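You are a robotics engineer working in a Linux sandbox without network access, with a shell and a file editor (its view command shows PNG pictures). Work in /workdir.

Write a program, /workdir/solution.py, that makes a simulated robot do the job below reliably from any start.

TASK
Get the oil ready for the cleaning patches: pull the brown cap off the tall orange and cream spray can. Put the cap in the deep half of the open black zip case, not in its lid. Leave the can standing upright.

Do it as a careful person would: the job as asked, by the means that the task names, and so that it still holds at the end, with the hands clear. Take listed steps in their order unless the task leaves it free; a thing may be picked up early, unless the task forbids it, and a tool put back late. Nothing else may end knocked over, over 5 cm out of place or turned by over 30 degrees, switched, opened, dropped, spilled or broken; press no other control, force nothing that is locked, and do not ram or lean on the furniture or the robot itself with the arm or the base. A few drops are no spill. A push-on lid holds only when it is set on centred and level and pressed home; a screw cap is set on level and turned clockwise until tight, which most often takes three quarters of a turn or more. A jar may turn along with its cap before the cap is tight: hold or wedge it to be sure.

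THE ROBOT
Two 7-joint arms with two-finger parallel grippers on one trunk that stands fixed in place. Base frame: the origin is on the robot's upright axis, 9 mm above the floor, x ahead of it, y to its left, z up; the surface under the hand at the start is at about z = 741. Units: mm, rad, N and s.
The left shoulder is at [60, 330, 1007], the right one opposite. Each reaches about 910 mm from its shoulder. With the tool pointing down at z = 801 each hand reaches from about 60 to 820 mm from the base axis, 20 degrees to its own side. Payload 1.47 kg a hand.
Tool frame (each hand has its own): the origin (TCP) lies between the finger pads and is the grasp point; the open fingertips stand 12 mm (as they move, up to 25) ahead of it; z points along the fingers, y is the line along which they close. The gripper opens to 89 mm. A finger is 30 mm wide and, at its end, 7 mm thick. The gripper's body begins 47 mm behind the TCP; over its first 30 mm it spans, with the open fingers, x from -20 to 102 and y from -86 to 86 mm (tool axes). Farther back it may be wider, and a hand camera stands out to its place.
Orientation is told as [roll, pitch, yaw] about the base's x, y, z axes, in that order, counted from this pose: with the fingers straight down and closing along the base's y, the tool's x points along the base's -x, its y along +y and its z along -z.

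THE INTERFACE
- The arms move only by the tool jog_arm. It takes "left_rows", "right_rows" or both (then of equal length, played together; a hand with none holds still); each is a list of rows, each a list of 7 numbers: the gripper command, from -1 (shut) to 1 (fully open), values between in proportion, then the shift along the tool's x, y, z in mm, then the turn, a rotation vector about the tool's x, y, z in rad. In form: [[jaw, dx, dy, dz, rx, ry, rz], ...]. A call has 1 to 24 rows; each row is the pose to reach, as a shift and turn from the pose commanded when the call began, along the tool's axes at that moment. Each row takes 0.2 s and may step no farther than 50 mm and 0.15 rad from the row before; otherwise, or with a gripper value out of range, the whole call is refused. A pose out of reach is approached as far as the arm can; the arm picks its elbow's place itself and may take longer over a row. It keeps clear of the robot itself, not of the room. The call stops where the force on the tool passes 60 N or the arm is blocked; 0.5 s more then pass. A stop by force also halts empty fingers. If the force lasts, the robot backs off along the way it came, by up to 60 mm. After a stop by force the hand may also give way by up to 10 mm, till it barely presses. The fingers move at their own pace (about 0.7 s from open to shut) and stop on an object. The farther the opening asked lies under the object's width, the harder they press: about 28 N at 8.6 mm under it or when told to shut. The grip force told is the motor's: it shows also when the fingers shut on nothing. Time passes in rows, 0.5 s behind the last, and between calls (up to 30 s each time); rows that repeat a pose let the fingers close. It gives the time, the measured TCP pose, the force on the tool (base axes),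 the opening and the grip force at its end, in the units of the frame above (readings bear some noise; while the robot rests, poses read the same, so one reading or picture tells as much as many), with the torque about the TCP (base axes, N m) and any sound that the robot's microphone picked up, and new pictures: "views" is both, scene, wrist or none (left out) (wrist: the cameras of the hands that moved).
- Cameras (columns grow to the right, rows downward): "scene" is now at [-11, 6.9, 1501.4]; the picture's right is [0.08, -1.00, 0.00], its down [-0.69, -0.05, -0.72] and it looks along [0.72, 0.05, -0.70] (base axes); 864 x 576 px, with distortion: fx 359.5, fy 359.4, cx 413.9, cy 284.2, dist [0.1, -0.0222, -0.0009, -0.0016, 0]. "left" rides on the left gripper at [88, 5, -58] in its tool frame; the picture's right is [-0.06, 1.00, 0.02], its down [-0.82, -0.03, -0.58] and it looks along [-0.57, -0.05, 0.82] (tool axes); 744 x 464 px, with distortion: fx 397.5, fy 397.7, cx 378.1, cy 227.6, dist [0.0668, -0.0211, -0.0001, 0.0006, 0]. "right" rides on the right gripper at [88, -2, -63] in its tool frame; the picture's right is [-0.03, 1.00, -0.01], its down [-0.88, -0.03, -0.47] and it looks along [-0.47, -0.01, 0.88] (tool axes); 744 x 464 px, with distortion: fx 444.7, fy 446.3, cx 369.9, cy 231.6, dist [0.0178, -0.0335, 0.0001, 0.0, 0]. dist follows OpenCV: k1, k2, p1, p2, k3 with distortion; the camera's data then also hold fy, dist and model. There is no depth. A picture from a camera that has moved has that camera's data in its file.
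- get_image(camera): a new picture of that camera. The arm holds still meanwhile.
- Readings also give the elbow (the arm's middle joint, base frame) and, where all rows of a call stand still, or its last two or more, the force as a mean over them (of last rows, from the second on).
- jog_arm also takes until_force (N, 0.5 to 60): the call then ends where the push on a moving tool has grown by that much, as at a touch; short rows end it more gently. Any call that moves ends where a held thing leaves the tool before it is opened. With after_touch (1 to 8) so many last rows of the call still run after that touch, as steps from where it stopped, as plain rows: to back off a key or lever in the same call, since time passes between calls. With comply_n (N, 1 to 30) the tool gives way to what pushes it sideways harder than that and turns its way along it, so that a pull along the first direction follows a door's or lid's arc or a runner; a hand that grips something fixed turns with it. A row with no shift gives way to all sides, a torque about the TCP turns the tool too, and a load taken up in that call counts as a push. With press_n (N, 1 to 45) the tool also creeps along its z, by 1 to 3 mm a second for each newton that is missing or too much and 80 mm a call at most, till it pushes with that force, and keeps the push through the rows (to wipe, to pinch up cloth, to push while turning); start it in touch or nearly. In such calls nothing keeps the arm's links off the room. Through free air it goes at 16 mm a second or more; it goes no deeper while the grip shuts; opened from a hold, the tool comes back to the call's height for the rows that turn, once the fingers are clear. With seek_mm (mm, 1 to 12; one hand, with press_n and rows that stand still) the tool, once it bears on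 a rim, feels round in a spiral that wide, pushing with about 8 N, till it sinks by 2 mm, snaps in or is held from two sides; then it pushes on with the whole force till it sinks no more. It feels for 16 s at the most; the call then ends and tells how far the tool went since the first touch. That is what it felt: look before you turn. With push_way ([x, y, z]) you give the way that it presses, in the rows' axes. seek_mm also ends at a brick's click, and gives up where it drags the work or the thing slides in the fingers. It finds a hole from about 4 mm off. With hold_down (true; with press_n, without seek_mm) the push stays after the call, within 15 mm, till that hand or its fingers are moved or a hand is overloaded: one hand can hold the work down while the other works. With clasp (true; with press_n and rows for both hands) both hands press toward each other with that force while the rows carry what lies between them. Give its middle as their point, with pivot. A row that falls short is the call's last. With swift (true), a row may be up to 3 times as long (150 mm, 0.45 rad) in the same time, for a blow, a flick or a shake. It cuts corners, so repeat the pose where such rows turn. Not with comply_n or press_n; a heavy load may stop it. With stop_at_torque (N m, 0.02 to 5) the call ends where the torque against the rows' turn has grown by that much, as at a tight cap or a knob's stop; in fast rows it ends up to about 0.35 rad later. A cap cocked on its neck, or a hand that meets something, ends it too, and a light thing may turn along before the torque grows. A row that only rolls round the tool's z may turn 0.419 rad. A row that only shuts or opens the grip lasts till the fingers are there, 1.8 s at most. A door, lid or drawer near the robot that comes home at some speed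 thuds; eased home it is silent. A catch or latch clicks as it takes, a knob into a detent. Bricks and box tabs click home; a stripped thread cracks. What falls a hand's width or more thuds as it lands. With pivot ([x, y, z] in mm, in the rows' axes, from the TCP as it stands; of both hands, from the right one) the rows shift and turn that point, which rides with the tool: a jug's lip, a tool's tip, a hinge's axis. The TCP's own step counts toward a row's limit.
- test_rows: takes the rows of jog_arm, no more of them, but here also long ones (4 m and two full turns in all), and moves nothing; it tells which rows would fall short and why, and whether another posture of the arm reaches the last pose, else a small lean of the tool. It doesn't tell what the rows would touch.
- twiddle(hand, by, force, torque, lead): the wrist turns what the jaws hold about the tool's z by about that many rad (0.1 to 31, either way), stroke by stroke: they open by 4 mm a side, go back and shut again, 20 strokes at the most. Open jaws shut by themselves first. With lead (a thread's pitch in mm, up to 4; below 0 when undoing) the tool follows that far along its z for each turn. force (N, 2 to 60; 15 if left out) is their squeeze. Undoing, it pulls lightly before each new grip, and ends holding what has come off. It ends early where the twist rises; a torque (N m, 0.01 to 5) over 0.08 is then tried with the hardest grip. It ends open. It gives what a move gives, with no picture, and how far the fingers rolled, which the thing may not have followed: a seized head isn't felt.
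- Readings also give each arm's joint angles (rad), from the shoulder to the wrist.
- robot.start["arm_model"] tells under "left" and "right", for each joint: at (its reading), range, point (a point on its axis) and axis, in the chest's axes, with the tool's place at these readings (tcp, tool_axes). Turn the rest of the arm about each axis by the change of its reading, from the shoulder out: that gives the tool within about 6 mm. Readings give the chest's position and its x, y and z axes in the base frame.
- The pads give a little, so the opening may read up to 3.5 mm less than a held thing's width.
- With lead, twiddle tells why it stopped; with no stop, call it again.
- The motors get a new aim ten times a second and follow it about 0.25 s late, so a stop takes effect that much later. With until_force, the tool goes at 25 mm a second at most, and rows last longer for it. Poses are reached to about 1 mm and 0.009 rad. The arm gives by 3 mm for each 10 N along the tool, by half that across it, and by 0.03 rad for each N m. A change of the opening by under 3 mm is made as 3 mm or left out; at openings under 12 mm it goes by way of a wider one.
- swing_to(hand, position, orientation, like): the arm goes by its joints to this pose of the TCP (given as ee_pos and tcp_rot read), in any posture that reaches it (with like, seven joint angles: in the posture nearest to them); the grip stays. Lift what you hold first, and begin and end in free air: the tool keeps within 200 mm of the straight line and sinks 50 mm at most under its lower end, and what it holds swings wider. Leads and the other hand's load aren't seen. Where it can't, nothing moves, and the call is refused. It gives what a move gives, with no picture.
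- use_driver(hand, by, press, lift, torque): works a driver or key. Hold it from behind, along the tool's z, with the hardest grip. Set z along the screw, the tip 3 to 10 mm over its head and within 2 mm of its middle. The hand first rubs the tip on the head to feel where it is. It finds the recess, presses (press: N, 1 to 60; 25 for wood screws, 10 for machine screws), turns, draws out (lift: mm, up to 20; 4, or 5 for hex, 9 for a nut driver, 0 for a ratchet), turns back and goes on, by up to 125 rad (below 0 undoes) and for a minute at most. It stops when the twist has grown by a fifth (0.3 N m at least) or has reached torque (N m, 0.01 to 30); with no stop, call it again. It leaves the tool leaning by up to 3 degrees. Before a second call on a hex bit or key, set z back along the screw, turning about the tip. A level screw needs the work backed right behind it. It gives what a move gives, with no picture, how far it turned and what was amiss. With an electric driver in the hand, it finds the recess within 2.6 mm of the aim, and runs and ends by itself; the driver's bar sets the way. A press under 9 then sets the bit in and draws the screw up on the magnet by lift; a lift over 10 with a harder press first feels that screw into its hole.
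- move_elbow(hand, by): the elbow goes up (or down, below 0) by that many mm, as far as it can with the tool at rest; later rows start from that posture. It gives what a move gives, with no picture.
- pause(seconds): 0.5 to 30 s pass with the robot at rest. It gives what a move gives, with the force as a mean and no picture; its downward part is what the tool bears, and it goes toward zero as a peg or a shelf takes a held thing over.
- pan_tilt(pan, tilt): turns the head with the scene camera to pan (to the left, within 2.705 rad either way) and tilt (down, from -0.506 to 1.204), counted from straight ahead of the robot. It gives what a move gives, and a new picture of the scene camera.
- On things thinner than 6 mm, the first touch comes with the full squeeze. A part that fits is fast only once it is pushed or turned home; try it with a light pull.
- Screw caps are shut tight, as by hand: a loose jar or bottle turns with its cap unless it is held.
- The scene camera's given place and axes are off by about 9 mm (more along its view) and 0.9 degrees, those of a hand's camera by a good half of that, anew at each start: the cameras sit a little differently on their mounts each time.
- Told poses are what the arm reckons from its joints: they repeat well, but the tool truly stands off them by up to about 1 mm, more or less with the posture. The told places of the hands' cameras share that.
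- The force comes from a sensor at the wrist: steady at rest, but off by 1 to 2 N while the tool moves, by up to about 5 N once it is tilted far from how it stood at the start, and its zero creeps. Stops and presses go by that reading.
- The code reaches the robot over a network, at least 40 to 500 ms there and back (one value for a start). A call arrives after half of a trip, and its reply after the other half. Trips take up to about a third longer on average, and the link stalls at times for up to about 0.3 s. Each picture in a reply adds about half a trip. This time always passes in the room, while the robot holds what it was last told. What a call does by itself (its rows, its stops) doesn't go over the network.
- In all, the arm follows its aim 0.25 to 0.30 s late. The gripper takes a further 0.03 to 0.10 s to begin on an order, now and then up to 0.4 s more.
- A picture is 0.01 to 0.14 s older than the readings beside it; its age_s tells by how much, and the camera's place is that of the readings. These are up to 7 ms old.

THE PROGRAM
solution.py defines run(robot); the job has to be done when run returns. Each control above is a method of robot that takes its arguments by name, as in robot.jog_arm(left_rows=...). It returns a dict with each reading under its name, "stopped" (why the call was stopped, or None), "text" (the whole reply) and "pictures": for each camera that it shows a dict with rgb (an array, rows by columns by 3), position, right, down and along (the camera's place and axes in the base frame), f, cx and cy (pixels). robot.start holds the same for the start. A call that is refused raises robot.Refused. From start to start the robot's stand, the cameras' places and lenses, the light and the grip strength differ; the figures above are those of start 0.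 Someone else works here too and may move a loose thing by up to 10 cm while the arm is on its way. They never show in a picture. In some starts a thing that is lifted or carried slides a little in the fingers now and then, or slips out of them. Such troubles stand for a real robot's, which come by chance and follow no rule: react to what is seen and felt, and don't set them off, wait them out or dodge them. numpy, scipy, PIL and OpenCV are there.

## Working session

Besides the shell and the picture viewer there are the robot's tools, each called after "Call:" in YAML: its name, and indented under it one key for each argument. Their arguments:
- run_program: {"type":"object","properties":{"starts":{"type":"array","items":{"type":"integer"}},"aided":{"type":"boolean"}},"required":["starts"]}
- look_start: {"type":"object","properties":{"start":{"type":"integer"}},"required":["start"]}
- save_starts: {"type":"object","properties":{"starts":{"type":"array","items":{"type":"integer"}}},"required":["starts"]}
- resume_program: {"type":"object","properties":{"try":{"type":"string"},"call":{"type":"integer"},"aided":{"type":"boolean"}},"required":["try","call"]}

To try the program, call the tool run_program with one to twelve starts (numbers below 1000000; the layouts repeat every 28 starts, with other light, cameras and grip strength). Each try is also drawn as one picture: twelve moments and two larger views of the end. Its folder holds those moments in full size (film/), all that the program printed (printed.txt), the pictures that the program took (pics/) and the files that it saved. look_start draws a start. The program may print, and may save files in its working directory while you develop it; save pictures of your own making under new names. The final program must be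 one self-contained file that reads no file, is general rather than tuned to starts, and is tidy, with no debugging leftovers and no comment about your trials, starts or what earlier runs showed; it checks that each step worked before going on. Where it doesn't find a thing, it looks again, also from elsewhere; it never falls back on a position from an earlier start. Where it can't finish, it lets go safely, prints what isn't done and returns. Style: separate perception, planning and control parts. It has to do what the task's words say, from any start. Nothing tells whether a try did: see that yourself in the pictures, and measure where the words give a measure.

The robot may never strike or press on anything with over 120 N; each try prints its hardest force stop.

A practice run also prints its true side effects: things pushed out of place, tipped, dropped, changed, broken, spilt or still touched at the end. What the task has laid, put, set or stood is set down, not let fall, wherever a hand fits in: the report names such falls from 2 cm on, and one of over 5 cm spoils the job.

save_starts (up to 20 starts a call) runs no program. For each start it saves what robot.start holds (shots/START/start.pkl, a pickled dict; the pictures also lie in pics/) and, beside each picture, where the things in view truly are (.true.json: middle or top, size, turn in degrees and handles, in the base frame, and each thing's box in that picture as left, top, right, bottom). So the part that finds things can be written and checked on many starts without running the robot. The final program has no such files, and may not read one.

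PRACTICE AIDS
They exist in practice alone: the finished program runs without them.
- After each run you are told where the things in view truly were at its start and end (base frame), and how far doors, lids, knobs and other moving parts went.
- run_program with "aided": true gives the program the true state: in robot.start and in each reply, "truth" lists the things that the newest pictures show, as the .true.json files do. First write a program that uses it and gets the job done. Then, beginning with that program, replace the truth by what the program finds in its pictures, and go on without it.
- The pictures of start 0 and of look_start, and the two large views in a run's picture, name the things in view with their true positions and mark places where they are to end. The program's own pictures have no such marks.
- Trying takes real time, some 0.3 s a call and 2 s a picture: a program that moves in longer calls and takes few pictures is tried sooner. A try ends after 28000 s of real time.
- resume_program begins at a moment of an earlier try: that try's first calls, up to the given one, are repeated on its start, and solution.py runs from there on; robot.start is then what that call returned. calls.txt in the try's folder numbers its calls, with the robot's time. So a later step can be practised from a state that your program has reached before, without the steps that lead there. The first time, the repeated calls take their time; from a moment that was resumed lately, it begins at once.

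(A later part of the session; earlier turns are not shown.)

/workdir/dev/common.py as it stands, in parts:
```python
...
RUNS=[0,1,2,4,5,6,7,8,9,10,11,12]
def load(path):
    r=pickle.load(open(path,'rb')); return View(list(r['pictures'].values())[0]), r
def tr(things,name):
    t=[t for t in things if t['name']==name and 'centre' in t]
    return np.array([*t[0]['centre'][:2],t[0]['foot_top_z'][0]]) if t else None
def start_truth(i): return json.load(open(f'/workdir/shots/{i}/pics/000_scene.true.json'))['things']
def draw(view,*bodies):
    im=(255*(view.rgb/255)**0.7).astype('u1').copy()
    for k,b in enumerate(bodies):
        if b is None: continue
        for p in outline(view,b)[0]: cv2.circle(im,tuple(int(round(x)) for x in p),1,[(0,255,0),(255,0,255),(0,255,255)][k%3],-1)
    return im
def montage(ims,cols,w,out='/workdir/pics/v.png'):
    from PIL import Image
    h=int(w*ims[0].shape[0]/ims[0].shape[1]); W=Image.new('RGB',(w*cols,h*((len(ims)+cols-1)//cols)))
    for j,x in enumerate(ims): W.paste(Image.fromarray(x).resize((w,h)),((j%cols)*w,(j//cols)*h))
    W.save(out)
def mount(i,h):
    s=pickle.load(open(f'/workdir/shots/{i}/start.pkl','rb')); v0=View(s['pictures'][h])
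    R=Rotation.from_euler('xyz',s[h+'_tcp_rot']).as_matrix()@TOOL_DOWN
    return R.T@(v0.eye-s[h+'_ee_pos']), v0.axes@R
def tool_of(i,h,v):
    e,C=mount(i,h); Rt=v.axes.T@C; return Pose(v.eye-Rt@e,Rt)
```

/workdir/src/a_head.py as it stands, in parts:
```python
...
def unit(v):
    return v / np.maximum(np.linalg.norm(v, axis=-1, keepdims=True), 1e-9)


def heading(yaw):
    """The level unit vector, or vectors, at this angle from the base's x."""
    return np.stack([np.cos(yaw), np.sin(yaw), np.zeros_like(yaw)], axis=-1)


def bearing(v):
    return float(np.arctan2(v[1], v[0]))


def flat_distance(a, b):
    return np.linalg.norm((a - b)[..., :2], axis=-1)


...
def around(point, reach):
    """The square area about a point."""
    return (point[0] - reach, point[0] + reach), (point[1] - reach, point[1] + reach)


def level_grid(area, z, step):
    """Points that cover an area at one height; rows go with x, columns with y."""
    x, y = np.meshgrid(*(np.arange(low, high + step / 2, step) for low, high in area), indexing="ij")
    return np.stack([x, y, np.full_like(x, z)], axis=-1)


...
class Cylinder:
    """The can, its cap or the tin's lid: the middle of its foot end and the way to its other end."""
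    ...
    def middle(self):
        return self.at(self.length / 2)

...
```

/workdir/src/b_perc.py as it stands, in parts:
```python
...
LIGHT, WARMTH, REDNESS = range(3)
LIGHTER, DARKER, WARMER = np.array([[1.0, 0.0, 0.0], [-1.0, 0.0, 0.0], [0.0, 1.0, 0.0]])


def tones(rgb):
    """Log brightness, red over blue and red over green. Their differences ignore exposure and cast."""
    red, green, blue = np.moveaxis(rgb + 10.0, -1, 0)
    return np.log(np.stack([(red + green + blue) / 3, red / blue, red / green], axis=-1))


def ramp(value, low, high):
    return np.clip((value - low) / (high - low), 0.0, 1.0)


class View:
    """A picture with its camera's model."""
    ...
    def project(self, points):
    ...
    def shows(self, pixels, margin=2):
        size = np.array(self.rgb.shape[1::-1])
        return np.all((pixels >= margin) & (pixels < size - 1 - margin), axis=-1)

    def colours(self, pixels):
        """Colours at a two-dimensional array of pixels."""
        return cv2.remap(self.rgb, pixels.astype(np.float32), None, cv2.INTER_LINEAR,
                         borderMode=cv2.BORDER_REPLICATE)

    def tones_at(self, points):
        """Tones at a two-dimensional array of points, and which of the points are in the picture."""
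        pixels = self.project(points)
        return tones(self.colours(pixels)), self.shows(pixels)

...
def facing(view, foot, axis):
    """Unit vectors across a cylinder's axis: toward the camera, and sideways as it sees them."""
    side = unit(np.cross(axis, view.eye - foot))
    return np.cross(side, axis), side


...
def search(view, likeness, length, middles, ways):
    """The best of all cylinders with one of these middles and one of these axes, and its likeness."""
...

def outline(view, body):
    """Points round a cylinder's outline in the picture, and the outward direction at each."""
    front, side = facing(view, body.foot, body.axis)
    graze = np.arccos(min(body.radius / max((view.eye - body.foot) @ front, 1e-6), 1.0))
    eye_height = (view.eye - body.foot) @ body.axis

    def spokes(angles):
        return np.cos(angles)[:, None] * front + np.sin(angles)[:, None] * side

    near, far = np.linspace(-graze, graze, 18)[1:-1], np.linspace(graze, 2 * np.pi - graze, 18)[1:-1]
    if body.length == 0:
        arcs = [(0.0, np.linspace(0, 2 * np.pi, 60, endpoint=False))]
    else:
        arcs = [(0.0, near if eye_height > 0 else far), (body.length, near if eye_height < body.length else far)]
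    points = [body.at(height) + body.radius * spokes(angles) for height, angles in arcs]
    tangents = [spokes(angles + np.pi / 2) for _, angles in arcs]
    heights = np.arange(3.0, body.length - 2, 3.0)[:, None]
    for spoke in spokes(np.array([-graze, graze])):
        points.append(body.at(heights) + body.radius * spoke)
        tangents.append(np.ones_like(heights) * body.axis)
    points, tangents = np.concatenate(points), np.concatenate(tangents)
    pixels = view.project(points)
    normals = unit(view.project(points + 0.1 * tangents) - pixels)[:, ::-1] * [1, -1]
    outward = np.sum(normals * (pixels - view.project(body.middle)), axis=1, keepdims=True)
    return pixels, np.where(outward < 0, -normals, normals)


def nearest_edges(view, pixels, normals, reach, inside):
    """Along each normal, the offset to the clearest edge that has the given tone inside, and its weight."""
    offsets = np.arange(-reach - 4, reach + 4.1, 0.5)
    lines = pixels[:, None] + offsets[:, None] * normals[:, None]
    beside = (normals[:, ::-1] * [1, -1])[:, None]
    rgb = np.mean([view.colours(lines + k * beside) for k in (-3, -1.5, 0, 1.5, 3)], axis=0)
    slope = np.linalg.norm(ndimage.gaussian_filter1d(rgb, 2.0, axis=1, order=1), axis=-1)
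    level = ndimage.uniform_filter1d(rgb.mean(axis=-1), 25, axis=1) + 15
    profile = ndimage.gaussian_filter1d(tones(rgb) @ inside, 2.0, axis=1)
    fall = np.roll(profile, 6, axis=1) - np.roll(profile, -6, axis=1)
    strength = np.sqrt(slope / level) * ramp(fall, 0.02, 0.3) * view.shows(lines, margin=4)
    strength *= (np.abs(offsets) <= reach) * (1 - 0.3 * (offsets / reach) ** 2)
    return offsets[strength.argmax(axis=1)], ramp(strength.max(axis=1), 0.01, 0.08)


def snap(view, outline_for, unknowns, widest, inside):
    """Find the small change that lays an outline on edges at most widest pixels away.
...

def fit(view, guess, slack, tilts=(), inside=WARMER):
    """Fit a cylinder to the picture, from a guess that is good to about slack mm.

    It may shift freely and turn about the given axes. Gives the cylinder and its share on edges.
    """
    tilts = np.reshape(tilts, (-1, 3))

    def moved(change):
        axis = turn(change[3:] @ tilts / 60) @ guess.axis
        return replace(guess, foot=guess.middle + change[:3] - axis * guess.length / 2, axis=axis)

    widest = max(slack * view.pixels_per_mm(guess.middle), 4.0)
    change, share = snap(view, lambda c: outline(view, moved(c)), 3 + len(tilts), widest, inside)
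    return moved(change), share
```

View /workdir/pics/v.png

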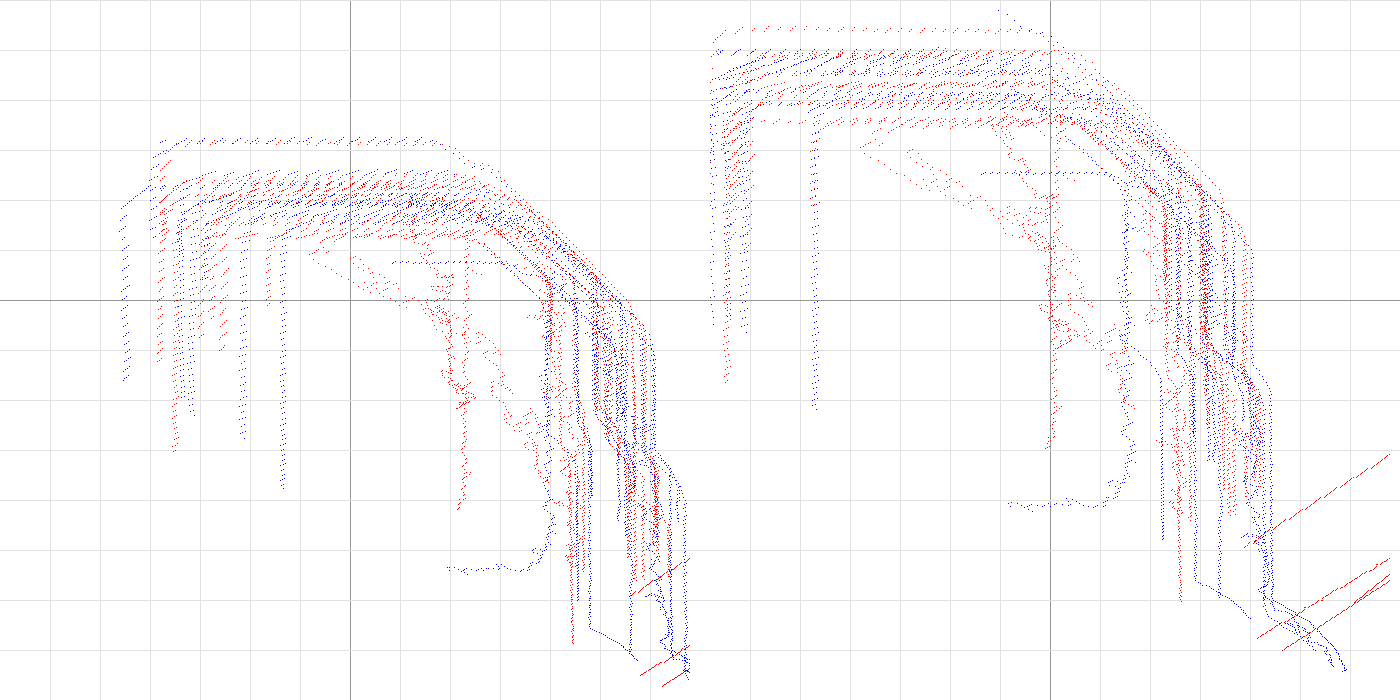

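```bash
cd /workdir; cat > src/c_perc2.py <<'EOF'
# ---- A hand camera's true place, from the open fingertips that it sees --------------------------------

def fingertip_edges(gap):
    """Points on the outline of the open fingertips in the tool frame, and points just off each."""
    edges = [((-14.5, 0, -6), (-14.5, 0, 8), (-1, 0, 0), 6), ((-12, 0, 11), (12, 0, 11), (0, 0, 1), 10),
             ((15, 2.5, 12), (15, 6, 12), (0, 0, 1), 5), ((15, 7, 10), (15, 7, -2), (0, 1, 0), 8)]
    points = np.concatenate([np.linspace(first, last, n) for first, last, _, n in edges]) + [0, gap / 2, 0]
    along = np.concatenate([[np.subtract(last, first)] * n for first, last, _, n in edges])
    outward = np.concatenate([[way] * n for _, _, way, n in edges])
    return [np.concatenate([part, part * [1, -1, 1]]) for part in (points, unit(along), outward)]


def camera_error(view, gap):
    """What to add to the told place of a camera that is given in the tool frame, and the fit's share."""
    points, along, outward = fingertip_edges(gap)
    pixels = view.project(points)
    normals = unit(view.project(points + along) - pixels)[:, ::-1] * [1, -1]
    normals *= np.sign(np.sum(normals * (view.project(points + outward) - pixels), axis=1, keepdims=True))
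    across = np.arange(-13.0, 13.1)
    shifts = np.stack(np.meshgrid(across, across, 2 * across), axis=-1).reshape(-1, 3) @ view.axes
    trials = view.project(points + shifts[:, None])
    step = (tones(view.colours(trials + 4 * normals)) - tones(view.colours(trials - 4 * normals)))[..., LIGHT]
    shift = shifts[np.where(view.shows(trials), ramp(step, 0.1, 0.9), 0.4).sum(axis=1).argmax()]
    change, share = snap(view, lambda c: (view.project(points + shift + c), normals), 3, 6.0, DARKER)
    return -(shift + change), share


# ---- The bench seen from straight above: the case, the tin in it and free room ------------------------

@dataclass(frozen=True)
class Case:
    """The middle of the case's deep half, and the bearing from its lid to there."""
    middle: np.ndarray
    yaw: float


def square_outline(middle, yaw):
    """Points round a half of the case, with their outward normals."""
    normals = np.repeat(heading(yaw + np.arange(4) * np.pi / 2), 13, axis=0)
    spread = np.tile(np.linspace(-0.38, 0.38, 13), 4)[:, None] * np.cross(UP, normals)
    return middle + CASE_HALF * (normals / 2 + spread), normals


def outline_marks(light, step, points, normals, reach, contrast):
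    """At each cell of a plan, the share of an outline about it at which the light rises outward."""
    size = int(np.abs(points[:, :2]).max() / step + reach / step + 2)
    padded = np.pad(light, size, constant_values=np.nan)

    def seen_from(offset):
        row, column = np.rint(offset[:2] / step).astype(int) + size
        return padded[row:row + light.shape[0], column:column + light.shape[1]]

    total = np.zeros_like(light)
    for point, normal in zip(points, normals):
        rise = seen_from(point + reach * normal) - seen_from(point - reach * normal)
        total += np.nan_to_num(np.clip(rise / contrast, -1.0, 1.0))
    return total / len(points)


def plan_of(view, area, z, step):
    """A grid of points at one height and the light seen at each; not a number where out of view."""
    grid = level_grid(area, z, step)
    tone, seen = view.tones_at(grid)
    return grid, np.where(seen, ndimage.gaussian_filter(tone[..., LIGHT], 0.7), np.nan)


def peak(marks):
    return np.unravel_index(np.argmax(marks), marks.shape)


def find_case(view, area, z):
    """The open case is two dark-rimmed squares side by side; the deep half is the darker one."""
    step = 4.0
    grid, light = plan_of(view, area, z, step)
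    best, best_mark = None, 0.6
    for yaw in np.radians(np.arange(0, 180, 4)):
        halves = [way * CASE_HALF / 2 * heading(yaw) for way in (1, -1)]
        points, normals = np.concatenate([square_outline(half, yaw) for half in halves], axis=1)
        outer = np.abs(points @ heading(yaw)) > 5
        marks = outline_marks(light, step, points[outer], normals[outer], 7.0, 0.4)
        if marks.max() > best_mark:
            best, best_mark = grid[peak(marks)] + halves, marks.max()
    if best is None:
        return None
    deep, lid = sorted(best, key=lambda half: np.nanpercentile(light[flat_distance(grid, half) < 60], 30))
    return Case(deep, bearing(deep - lid))


def find_tin(view, near, reach):
    """The tin's lid, a level disc lighter than the case's lining, within reach of a point."""
    step = 1.5
    spokes = heading(np.linspace(0, 2 * np.pi, 40, endpoint=False))
    best, best_mark = None, 0.45
    for rise in np.linspace(-0.14, 0.14, 9) * (view.eye[2] - near[2]):
        grid, light = plan_of(view, around(near, reach + TIN_RADIUS + 5), near[2] + rise, step)
        marks = outline_marks(light, step, TIN_RADIUS * spokes, -spokes, 2.5, 0.2)
        if marks.max() > best_mark:
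            best, best_mark = grid[peak(marks)], marks.max()
    if best is None:
        return None
    lid, share = fit(view, Cylinder(best, UP, 0.0, TIN_RADIUS), 3.0, inside=LIGHTER)
    return lid.foot if share > 0.55 and flat_distance(lid.foot, near) < reach else None


def free_room(view, z):
    """A grid of points on the bench, and how far each lies from any dark thing or marked edge."""
    step = 4.0
    grid = level_grid(BENCH_AREA, z, step)
    tone, seen = view.tones_at(grid)
    edges = np.linalg.norm([ndimage.gaussian_gradient_magnitude(tone[..., k], 1.2) for k in range(3)], axis=0)
    dark = tone[..., LIGHT] < np.percentile(tone[..., LIGHT][seen], 80) - 0.9
    return grid, step * ndimage.distance_transform_edt(seen & (edges < 0.07) & ~dark)


EOF
cat >> dev/common.py <<'EOF'
def calib(i,h,paths):
    e,C=mount(i,h); pics=[list(pickle.load(open(p,'rb'))['pictures'].values())[0] for p in paths]
    pics.append(pickle.load(open(f'/workdir/shots/{i}/start.pkl','rb'))['pictures'][h])
    p=dict(pics[0],rgb=np.max([q['rgb'] for q in pics],axis=0),position=e,right=C[0],down=C[1],along=C[2])
    return camera_error(View(p),88.8)
def loadc(i,h,path,err):
    v,r=load(path); T=tool_of(i,h,v); v.eye=v.eye+T.axes@err; return v,r,T
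EOF
cat > dev/t6.py <<'EOF'
exec(open('/workdir/dev/common.py').read())
offs=pickle.load(open('dev/offs.pkl','rb')); L=BODY_LENGTH+CAP_LENGTH
I=lambda a: str(np.round(a).astype(int))
for i in RUNS:
    d=f'runs/005_start{i}/'
    t0=time.time(); e,q=calib(i,'right',[d+'b1.pkl']); s=f'{i:2d} R {I(e)} d{I(e-offs[i])} {q:.2f} '
    for n in ('b1','b2'):
        v,r,T=loadc(i,'right',d+n+'.pkl',e); t=tr(r['truth'],'gun oil can'); f,q=fit(v,Cylinder(t+[10,5,-5],UP,L),12); s+=f'{n}{I(f.foot-t)} '
    v,r,T=loadc(i,'right',d+'b3.pkl',e); f3,q=fit(v,f,5); s+=f'b3{I(f3.foot-t)}{q:.2f} '
    for n in ('b4','b5','b7'):
        v,r,T=loadc(i,'right',d+n+'.pkl',e); t=tr(r['truth'],'gun oil can'); f,q=fit(v,Cylinder(T.place-100*UP,UP,L),5,[T.axes[:,1]]); s+=f'{n}{I((f.middle-t)[:2])} {np.degrees(np.arccos(f.axis[2])):.0f} {q:.2f} '
    print(s)
for i in RUNS:
    d=f'runs/005_start{i}/'; TT=start_truth(i)
    e,q=calib(i,'left',[d+'c1.pkl']); s=f'{i:2d} L {I(e)} {q:.2f} '
    v,r,T=loadc(i,'left',d+'c1.pkl',e); t=tr(r['truth'],'gun oil can cap'); f,q=fit(v,Cylinder(t+[4,3,-8],UP,CAP_LENGTH),10); s+=f'c1{I(f.foot-t)}{q:.2f} '
    v,r=load(d+'s0.pkl'); c=find_case(v,BENCH_AREA,BENCH_Z+31); tc=tr(TT,'cleaning kit case')+31*UP; s+=f'case{I(c.middle-tc)} '
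    for n in ('d1','d2','d3'):
        v,r,T=loadc(i,'left',d+n+'.pkl',e); t=tr(TT,'patch tin lid')+9*UP
        if n=='d1':
            c=find_case(v,around(c.middle,280),BENCH_Z+31); s+=f'{I((c.middle-tc)[:2])} ' if c else 'None '
        f=find_tin(v,c.middle if n!='d3' else t,50); s+=f'{n}{I(f-t) if f is not None else None} '
    for n in ('d2','d3'):
        v,r,T=loadc(i,'left',d+n+'.pkl',e); t=[np.array(x['centre']) for x in r['truth'] if x['name']=='gun oil can cap'][0]
        f,q=fit(v,Cylinder(T.place-32*UP,UP,CAP_LENGTH),12,[T.axes[:,1]]); s+=f'h{I(f.middle-t)} {np.degrees(np.arccos(f.axis[2])):.0f} {q:.2f} '
    print(s)
EOF
python3 dev/t6.py | sed 's/\[ */[/g; s/  */ /g'
```

```text
 0 R [2 -3 5] d[-1 0 0] 0.76 b1[11 1 4] b2[6 0 4] b3[0 0 6]0.89 b4[-1 -1] 2 0.92 b5[0 -1] 1 0.97 b7[-1 0] 2 0.98 
 1 R [0 1 -4] d[-1 -2 0] 0.90 b1[3 -2 -2] b2[0 -2 -1] b3[1 -3 6]0.88 b4[-5 -3] 4 0.55 b5[0 -2] 0 0.84 b7[-1 -2] 0 0.86 
 2 R [1 -4 -1] d[5 -1 2] 0.83 b1[2 -1 -3] b2[-2 -1 -4] b3[-1 -1 -3]0.84 b4[0 -1] 2 0.73 b5[-2 -1] 1 0.78 b7[-1 -1] 0 0.82 
 4 R [0 -3 -1] d[-1 2 -1] 0.91 b1[4 2 -2] b2[1 2 -1] b3[-1 1 5]0.94 b4[0 1] 1 0.69 b5[0 2] 2 0.76 b7[1 2] 2 0.72 
 5 R [4 -4 -5] d[0 -1 2] 0.82 b1[9 2 -2] b2[1 0 -2] b3[2 0 3]0.85 b4[2 0] 2 0.65 b5[3 2] 3 0.76 b7[2 0] 2 0.71 
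 6 R [-2 6 -2] d[-1 1 6] 0.89 b1[9 0 0] b2[8 0 0] b3[6 1 1]0.83 b4[4 1] 4 0.79 b5[-1 -1] 1 0.78 b7[4 1] 4 0.84 
 7 R [10 1 -16] d[-1 1 0] 0.84 b1[5 2 -1] b2[3 1 0] b3[1 0 4]0.88 b4[1 1] 2 0.70 b5[3 3] 5 0.67 b7[0 0] 0 0.78 
 8 R [-7 1 5] d[4 0 1] 0.73 b1[-2 2 -3] b2[-2 1 -4] b3[-2 0 -4]0.92 b4[-1 -1] 0 0.75 b5[-1 -1] 0 0.88 b7[-1 -1] 0 0.88 
 9 R [3 -1 -2] d[-1 0 0] 0.78 b1[9 2 1] b2[0 1 -1] b3[1 1 4]0.74 b4[-1 -1] 1 0.80 b5[2 0] 0 0.87 b7[-1 0] 1 0.92 
10 R [0 3 -4] d[-2 1 1] 0.72 b1[10 -1 1] b2[7 0 2] b3[2 0 4]0.78 b4[1 0] 2 0.79 b5[0 -1] 1 0.74 b7[2 0] 2 0.74 
11 R [1 -1 -5] d[1 -1 -1] 0.82 b1[9 3 1] b2[1 0 0] b3[-1 0 5]0.92 b4[3 1] 3 0.67 b5[2 2] 3 0.78 b7[1 0] 1 0.79 
12 R [7 3 -1] d[2 1 0] 0.80 b1[6 -1 -1] b2[0 0 -2] b3[-1 0 -1]0.81 b4[-1 1] 0 0.78 b5[1 1] 2 0.79 b7[-2 1] 2 0.90 
 0 L [3 1 -2] 0.81 c1[1 2 2]0.90 case[4 16 3] [6 14] d1[-2 2 -3] d2[-2 1 -2] d3None h[0 0 -1] 0 0.84 h[3 -1 0] 12 0.65 
 1 L [-3 6 3] 0.81 c1[3 2 3]0.98 case[-9 2 3] [6 12] d1[3 0 -4] d2[1 0 -2] d3[0 0 -1] h[4 -1 5] 4 0.89 h[8 0 11] 0 0.91 
 2 L [-3 4 0] 0.83 c1[1 0 1]1.00 case[5 3 -11] [5 0] d1[-1 -1 -4] d2[-2 -1 -3] d3None h[1 0 0] 2 0.90 h[4 -1 2] 15 0.63 
 4 L [2 1 7] 0.78 c1[0 1 2]1.00 case[21 -25 3] [6 9] d1[-1 -1 -4] d2[-1 -1 -3] d3None h[0 -1 1] 2 0.94 h[11 -1 14] 8 0.86 Traceback (most recent call last):
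  File "/workdir/dev/t6.py", line 22, in <module>
    f=find_tin(v,c.middle if n!='d3' else t,50); s+=f'{n}{I(f-t) if f is not None else None} '
                 ^^^^^^^^
AttributeError: 'NoneType' object has no attribute 'middle'
```

```bash
cd /workdir; cat > dev/t7.py <<'EOF'
exec(open('/workdir/dev/common.py').read())
ims=[]
for i in (0,1,2,4):
    d=f'runs/005_start{i}/'; e,q=calib(i,'left',[d+'c1.pkl'])
    v,r,T=loadc(i,'left',d+'d3.pkl',e)
    f,q=fit(v,Cylinder(T.place-32*UP,UP,CAP_LENGTH),12,[T.axes[:,1]]); ims.append(draw(v,f))
O=[]
for i in RUNS:
    d=f'runs/005_start{i}/'; e,q=calib(i,'right',[d+'b1.pkl'])
    v,r,T=loadc(i,'right',d+'b1.pkl',e); im=draw(v)
    P,al,ou=fingertip_edges(88.8); W=lambda X:v.project(T.place+X@T.axes.T); px=W(P)
    n=unit(W(P+al)-px)[:,::-1]*[1,-1]; n*=np.sign(np.sum(n*(W(P+ou)-px),axis=1,keepdims=True))
    o,w=nearest_edges(v,px,n,7.,DARKER); O.append(np.where(w>.5,o,np.nan).reshape(2,-1))
    for p in px: cv2.circle(im,tuple(int(round(x)) for x in p),1,(0,255,0),-1)
    if i in (6,7): ims.append(im)
print(np.nanmedian(np.concatenate(O),axis=0))
montage(ims,3,520)
EOF
python3 dev/t7.py
```

```text
[ 0.   0.2  0.   0.   0.   0.   0.   0.   0.   0.   0.   0.5  0.5  0.5  0.5  0.  -3.5 -3.5 -3.5 -3.5 -3.5  0.   0.   0.2  0.5  0.5  0.2  0.2  0. ]
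```

View /workdir/pics/v.png

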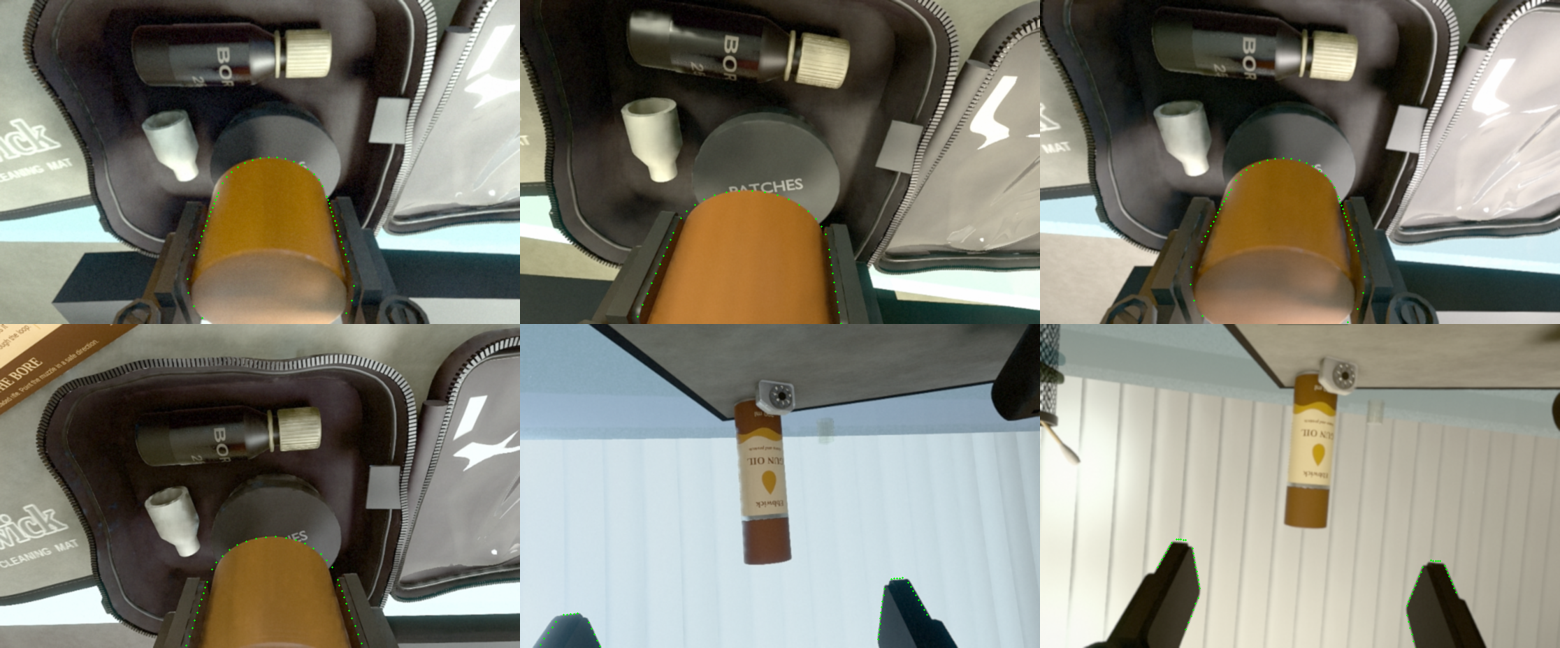

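```bash
cd /workdir; python3 - <<'EOF'
s=open('src/b_perc.py').read()
i=s.index('def outline(view'); j=s.index('def nearest_edges')
s=s[:i]+'''def outline(view, body, part=WHOLE):
    """Pixels on a cylinder's outline between two heights along it, and the outward direction at each."""
    front, side = facing(view, body.foot, body.axis)
    graze = np.arccos(min(body.radius / max((view.eye - body.foot) @ front, 1e-6), 1.0))
    eye_height = (view.eye - body.foot) @ body.axis
    near, far = np.linspace(-graze, graze, 20), np.linspace(graze, 2 * np.pi - graze, 20)
    rims = [near if eye_height > 0 else far, near if eye_height < body.length else far]
    walls = np.arange(3.0, body.length - 2, 3.0)
    heights = np.concatenate([np.repeat([0.0, body.length], 20), walls, walls])[:, None]
    angles = np.concatenate([*rims, np.repeat([-graze, graze], len(walls))])[:, None]
    spokes = np.cos(angles) * front + np.sin(angles) * side
    points = body.at(heights) + body.radius * spokes
    tangents = np.where((heights > 0) & (heights < body.length), body.axis, np.cross(body.axis, spokes))
    pixels = view.project(points)
    normals = unit(view.project(points + 0.1 * tangents) - pixels)[:, ::-1] * [1, -1]
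    normals *= np.sign(np.sum(normals * (pixels - view.project(body.middle)), axis=1, keepdims=True))
    used = (heights[:, 0] >= part[0]) & (heights[:, 0] <= part[1])
    return pixels[used], normals[used]


'''+s[j:]
s=s.replace("def fit(view, guess, slack, tilts=(), inside=WARMER):","def fit(view, guess, slack, tilts=(), part=WHOLE, inside=WARMER):").replace("outline(view, moved(c))","outline(view, moved(c), part)")
s=s.replace("[0.0, 1.0, 0.0]])\n","[0.0, 1.0, 0.0]])\nWHOLE = (0.0, np.inf)\n")
s+='''def find_cylinder(view, likeness, length, ground, lying):
    """The can or cap that stands, or lies, on one of the points given as ground, and a mark for it."""
    ways = heading(np.radians(np.arange(0, 360, 10) if length > CAP_LENGTH else np.arange(0, 180, 20)))
    middles = ground + (RADIUS if lying else length / 2) * UP
    guess, mark = search(view, likeness, length, middles, ways if lying else [UP])
    if mark < 0.5:
        return None, 0.0
    body, share = fit(view, guess, 12.0, tilts=[UP] if lying else ())
    mark = likeness(view, body.foot[None], body.axis[None], length)[0]
    plausible = abs(body.middle[2] - guess.middle[2]) < 40
    return (body, share + 0.2 * mark) if plausible and share > 0.6 and mark > 0.45 else (None, 0.0)


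def find_can(view, length, ground, postures=(False, True)):
    """The can, with or without its cap as the length says, standing or lying; None if not in view."""
    found = [find_cylinder(view, can_likeness, length, ground, lying) for lying in postures]
    return max(found, key=lambda pair: pair[1])[0]


def find_cap(view, ground, postures=(False, True)):
    """The cap, standing or lying; None if not in view."""
    found = [find_cylinder(view, cap_likeness, CAP_LENGTH, ground, lying) for lying in postures]
    return max(found, key=lambda pair: pair[1])[0]


def newly_brown(before, after, ground):
    """Those points of the ground over which a later view from the same place has turned redder."""
    points = ground + RADIUS * UP
    return ground[(after.tones_at(points)[0] - before.tones_at(points)[0])[..., REDNESS] > 0.15]


'''
open('src/b_perc.py','w').write(s)
s=open('src/c_perc2.py').read()
s=s.replace("((15, 2.5, 12), (15, 6, 12), (0, 0, 1), 5), ((15, 7, 10)","((15, 2.5, 11), (15, 6, 11), (0, 0, 1), 5), ((15, 7, 9)")
s=s.replace('''def free_room(view, z):''','''def find_deep_half(view, case):
    """The case again, from a near view of the dark square of its deep half; None if that is not there."""
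    step = 2.0
    grid, light = plan_of(view, around(case.middle, CASE_HALF), case.middle[2], step)
    best, best_mark = None, 0.35
    for yaw in case.yaw + np.radians(np.arange(-12, 13, 4)):
        marks = outline_marks(light, step, *square_outline(np.zeros(3), yaw), 9.0, 0.8)
        marks[flat_distance(grid, case.middle) > 55] = 0.0
        if marks.max() > best_mark:
            best, best_mark = Case(grid[peak(marks)], yaw), marks.max()
    return best


def free_room(view, z):''')
open('src/c_perc2.py','w').write(s)
EOF
cat > dev/t6.py <<'EOF'
exec(open('/workdir/dev/common.py').read())
offs=pickle.load(open('dev/offs.pkl','rb')); L=BODY_LENGTH+CAP_LENGTH
I=lambda a: str(np.round(a).astype(int))
for i in RUNS:
    d=f'runs/005_start{i}/'
    t0=time.time(); e,q=calib(i,'right',[d+'b1.pkl']); s=f'{i:2d} R d{I(e-offs[i])} {q:.2f} '
    v,r=load(d+'s0.pkl'); t=tr(start_truth(i),'gun oil can'); f=find_can(v,L,level_grid(BENCH_AREA,BENCH_Z,5.),[False]); s+=f's{I(f.foot-t)} '
    for n in ('b1','b6','b2'):
        v,r,T=loadc(i,'right',d+n+'.pkl',e); t=tr(r['truth'],'gun oil can'); f=find_can(v,L if n!='b6' else BODY_LENGTH,np.array([level_grid(around(f.foot,150),BENCH_Z+k,4.) for k in (-8,0,8)]),[False]); s+=f'{n}{I(f.foot-t)} '
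    v,r,T=loadc(i,'right',d+'b3.pkl',e); f3,q=fit(v,f,5,part=(10,125)); s+=f'b3{I(f3.foot-t)}{q:.2f} '
    for n in ('b4','b5','b7'):
        v,r,T=loadc(i,'right',d+n+'.pkl',e); t=tr(r['truth'],'gun oil can'); f,q=fit(v,Cylinder(T.place-100*UP,UP,L),5,[T.axes[:,1]],part=(10,82)); s+=f'{n}{I((f.middle-t)[:2])} {np.degrees(np.arccos(f.axis[2])):.0f} {q:.2f} '
    print(s)
for i in RUNS:
    d=f'runs/005_start{i}/'; TT=start_truth(i)
    e,q=calib(i,'left',[d+'c1.pkl']); s=f'{i:2d} L {q:.2f} '
    v,r,T=loadc(i,'left',d+'c1.pkl',e); t=tr(r['truth'],'gun oil can cap'); f,q=fit(v,Cylinder(t+[4,3,-8],UP,CAP_LENGTH),10); s+=f'c1{I(f.foot-t)}{q:.2f} '
    v,r=load(d+'s0.pkl'); c=find_case(v,BENCH_AREA,BENCH_Z+31); tc=tr(TT,'cleaning kit case')+31*UP; s+=f'case{I(c.middle-tc)} '
    for n in ('d1','d2'):
        v,r,T=loadc(i,'left',d+n+'.pkl',e); t=tr(TT,'patch tin lid')+9*UP
        if n=='d1':
            c=find_deep_half(v,c); s+=f'{I((c.middle-tc)[:2])} ' if c else 'None '
        f=find_tin(v,c.middle,45); s+=f'{n}{I(f-t) if f is not None else None} '
    for n in ('d2','d3'):
        v,r,T=loadc(i,'left',d+n+'.pkl',e); t=[np.array(x['centre']) for x in r['truth'] if x['name']=='gun oil can cap'][0]
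        f,q=fit(v,Cylinder(T.place-32*UP,UP,CAP_LENGTH),12,part=(0,6)); s+=f'h{I(f.middle-t)} {q:.2f} '
    v,r,T=loadc(i,'left',d+'d4.pkl',e); t=tr(r['truth'],'gun oil can cap'); f=find_cap(v,level_grid(around(t,80),t[2]-3,4.)); s+=f'd4{I(f.foot-t)} {f.upright}' if f else 'None'
    print(s)
EOF
time python3 dev/t6.py | sed 's/\[ */[/g; s/  */ /g'
```

```text
 0 R d[-1 0 0] 1.00 s[17 15 -4] b1[12 1 4] b6[0 -1 -4] b2[6 0 4] b3[0 0 4]0.97 b4[-1 -1] 2 0.96 b5[0 0] 0 0.85 b7[-1 0] 1 0.96 
 1 R d[-1 -2 0] 1.00 s[14 5 -6] b1[4 -2 -2] b6[-1 -2 0] b2[0 -2 -1] b3[1 -3 -1]0.93 b4[-3 -3] 4 0.75 b5[1 -1] 2 0.90 b7[-1 -2] 0 0.94 
 2 R d[5 -1 2] 1.00 s[16 -17 -20] b1[2 -1 -4] b6[-1 -1 -7] b2[-2 -1 -4] b3[-1 -1 -4]0.96 b4[0 -1] 1 0.96 b5[-1 0] 0 0.83 b7[0 -1] 1 0.98 
 4 R d[-1 2 -1] 1.00 s[19 -31 -8] b1[9 4 -1] b6[0 1 4] b2[5 3 1] b3[-1 1 1]1.00 b4[0 1] 1 0.87 b5[0 1] 1 0.85 b7[1 2] 2 0.87 
 5 R d[0 -1 2] 1.00 s[-2 1 -10] b1[10 2 -2] b6[5 1 -6] b2[1 0 -2] b3[2 0 -2]0.95 b4[6 0] 4 0.71 b5[3 2] 4 0.83 b7[2 0] 2 0.77 
 6 R d[-2 1 7] 0.89 s[26 -8 -3] b1[11 0 1] b6[8 1 -5] b2[9 1 1] b3[7 1 1]0.94 b4[4 1] 1 0.83 b5[0 0] 0 0.79 b7[4 1] 0 0.81 
 7 R d[-1 1 0] 1.00 s[8 4 -13] b1[10 3 0] b6[3 1 -5] b2[4 2 0] b3[1 1 0]0.97 b4[1 0] 1 0.92 b5[2 2] 4 0.83 b7[1 0] 1 0.94 
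 8 R d[4 0 1] 0.89 s[-27 23 -14] b1[0 3 -2] b6[-3 1 -2] b2[-2 1 -3] b3[-1 0 -3]0.95 b4[0 -1] 0 0.80 b5[0 0] 2 0.78 b7[0 -1] 0 0.85 
 9 R d[-1 0 1] 1.00 s[12 5 -8] b1[11 2 1] b6[2 1 -5] b2[1 1 0] b3[1 1 0]0.81 b4[-1 0] 2 0.94 b5[2 1] 1 0.92 b7[-1 0] 1 0.92 
10 R d[-3 1 1] 0.87 s[46 -16 -6] b1[11 -1 2] b6[1 -1 -3] b2[7 0 3] b3[3 0 3]0.89 b4[2 0] 2 0.90 b5[1 0] 2 0.81 b7[3 -1] 2 0.85 
11 R d[1 -1 0] 1.00 s[35 7 -8] b1[10 3 1] b6[3 2 -4] b2[1 0 0] b3[-1 0 0]1.00 b4[1 0] 1 0.94 b5[1 1] 2 0.96 b7[1 0] 0 0.92 
12 R d[2 1 0] 1.00 s[2 13 -19] b1[7 -1 -1] b6[0 0 -6] b2[0 0 -2] b3[-1 0 -2]0.96 b4[-1 1] 0 0.90 b5[1 1] 2 0.83 b7[-2 1] 2 0.96 
 0 L 0.98 c1[1 2 2]0.93 case[4 16 3] [5 7] d1[-1 2 -3] d2[-2 1 -2] h[0 0 -1] 1.00 h[1 0 1] 0.96 d4[1 1 2] True
 1 L 1.00 c1[3 2 3]0.99 case[-9 2 3] [10 11] d1[3 0 -4] d2[1 0 -2] h[2 0 3] 0.88 h[2 0 2] 0.88 d4[2 0 2] True
 2 L 1.00 c1[1 0 1]1.00 case[5 3 -11] [6 10] d1[0 0 -5] d2[-2 -1 -3] h[1 -1 0] 1.00 h[1 0 2] 1.00 d4[1 -1 2] True
 4 L 1.00 c1[0 1 2]0.99 case[21 -25 3] [-4 10] d1[-1 -1 -4] d2[-1 -1 -3] h[1 -1 2] 0.96 h[1 -1 2] 1.00 d4[-1 -1 0] True
 5 L 0.90 c1[1 2 2]0.99 case[-4 8 -4] [-5 13] d1[-1 2 -4] d2[-2 1 -3] h[-8 -1 -14] 0.96 h[-7 0 -13] 1.00 d4[1 1 3] True
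 6 L 1.00 c1[1 1 2]0.99 case[6 6 1] [-7 13] d1[-1 0 -6] d2[0 0 -1] h[0 0 0] 1.00 h[1 0 1] 1.00 d4[1 1 1] True
 7 L 0.89 c1[1 2 3]0.96 case[3 1 -2] [6 14] d1[-2 1 -5] d2[-2 1 -2] h[1 0 2] 1.00 h[2 0 3] 0.92 d4[0 0 3] True
 8 L 0.91 c1[3 1 2]0.96 case[-20 17 1] [9 10] d1[3 -3 -5] d2[1 -2 -3] h[2 0 2] 0.96 h[1 0 2] 1.00 d4[3 -1 3] True
 9 L 0.73 c1[3 0 2]0.90 case[6 11 2] [9 10] d1[1 -2 -3] d2[0 -2 -2] h[1 0 1] 1.00 h[2 0 1] 0.96 d4[2 0 2] True
10 L 1.00 c1[2 0 2]0.99 case[23 -4 -9] [6 9] d1[1 -1 -5] d2[0 -1 -3] h[2 -1 1] 1.00 h[0 -1 -3] 0.96 d4[2 -1 2] True
11 L 1.00 c1[1 1 3]1.00 case[6 -4 -13] [3 11] d1[0 -1 -5] d2[0 -1 -2] h[1 0 2] 1.00 h[2 -1 2] 1.00 d4[1 -1 2] True
12 L 1.00 c1[2 2 2]1.00 case[-6 16 -10] [5 11] d1[2 0 -6] d2[0 0 -4] h[2 0 1] 0.96 h[1 0 2] 1.00 d4[2 0 1] True
real	0m33.570s
user	0m33.026s
sys	0m1.302s
```

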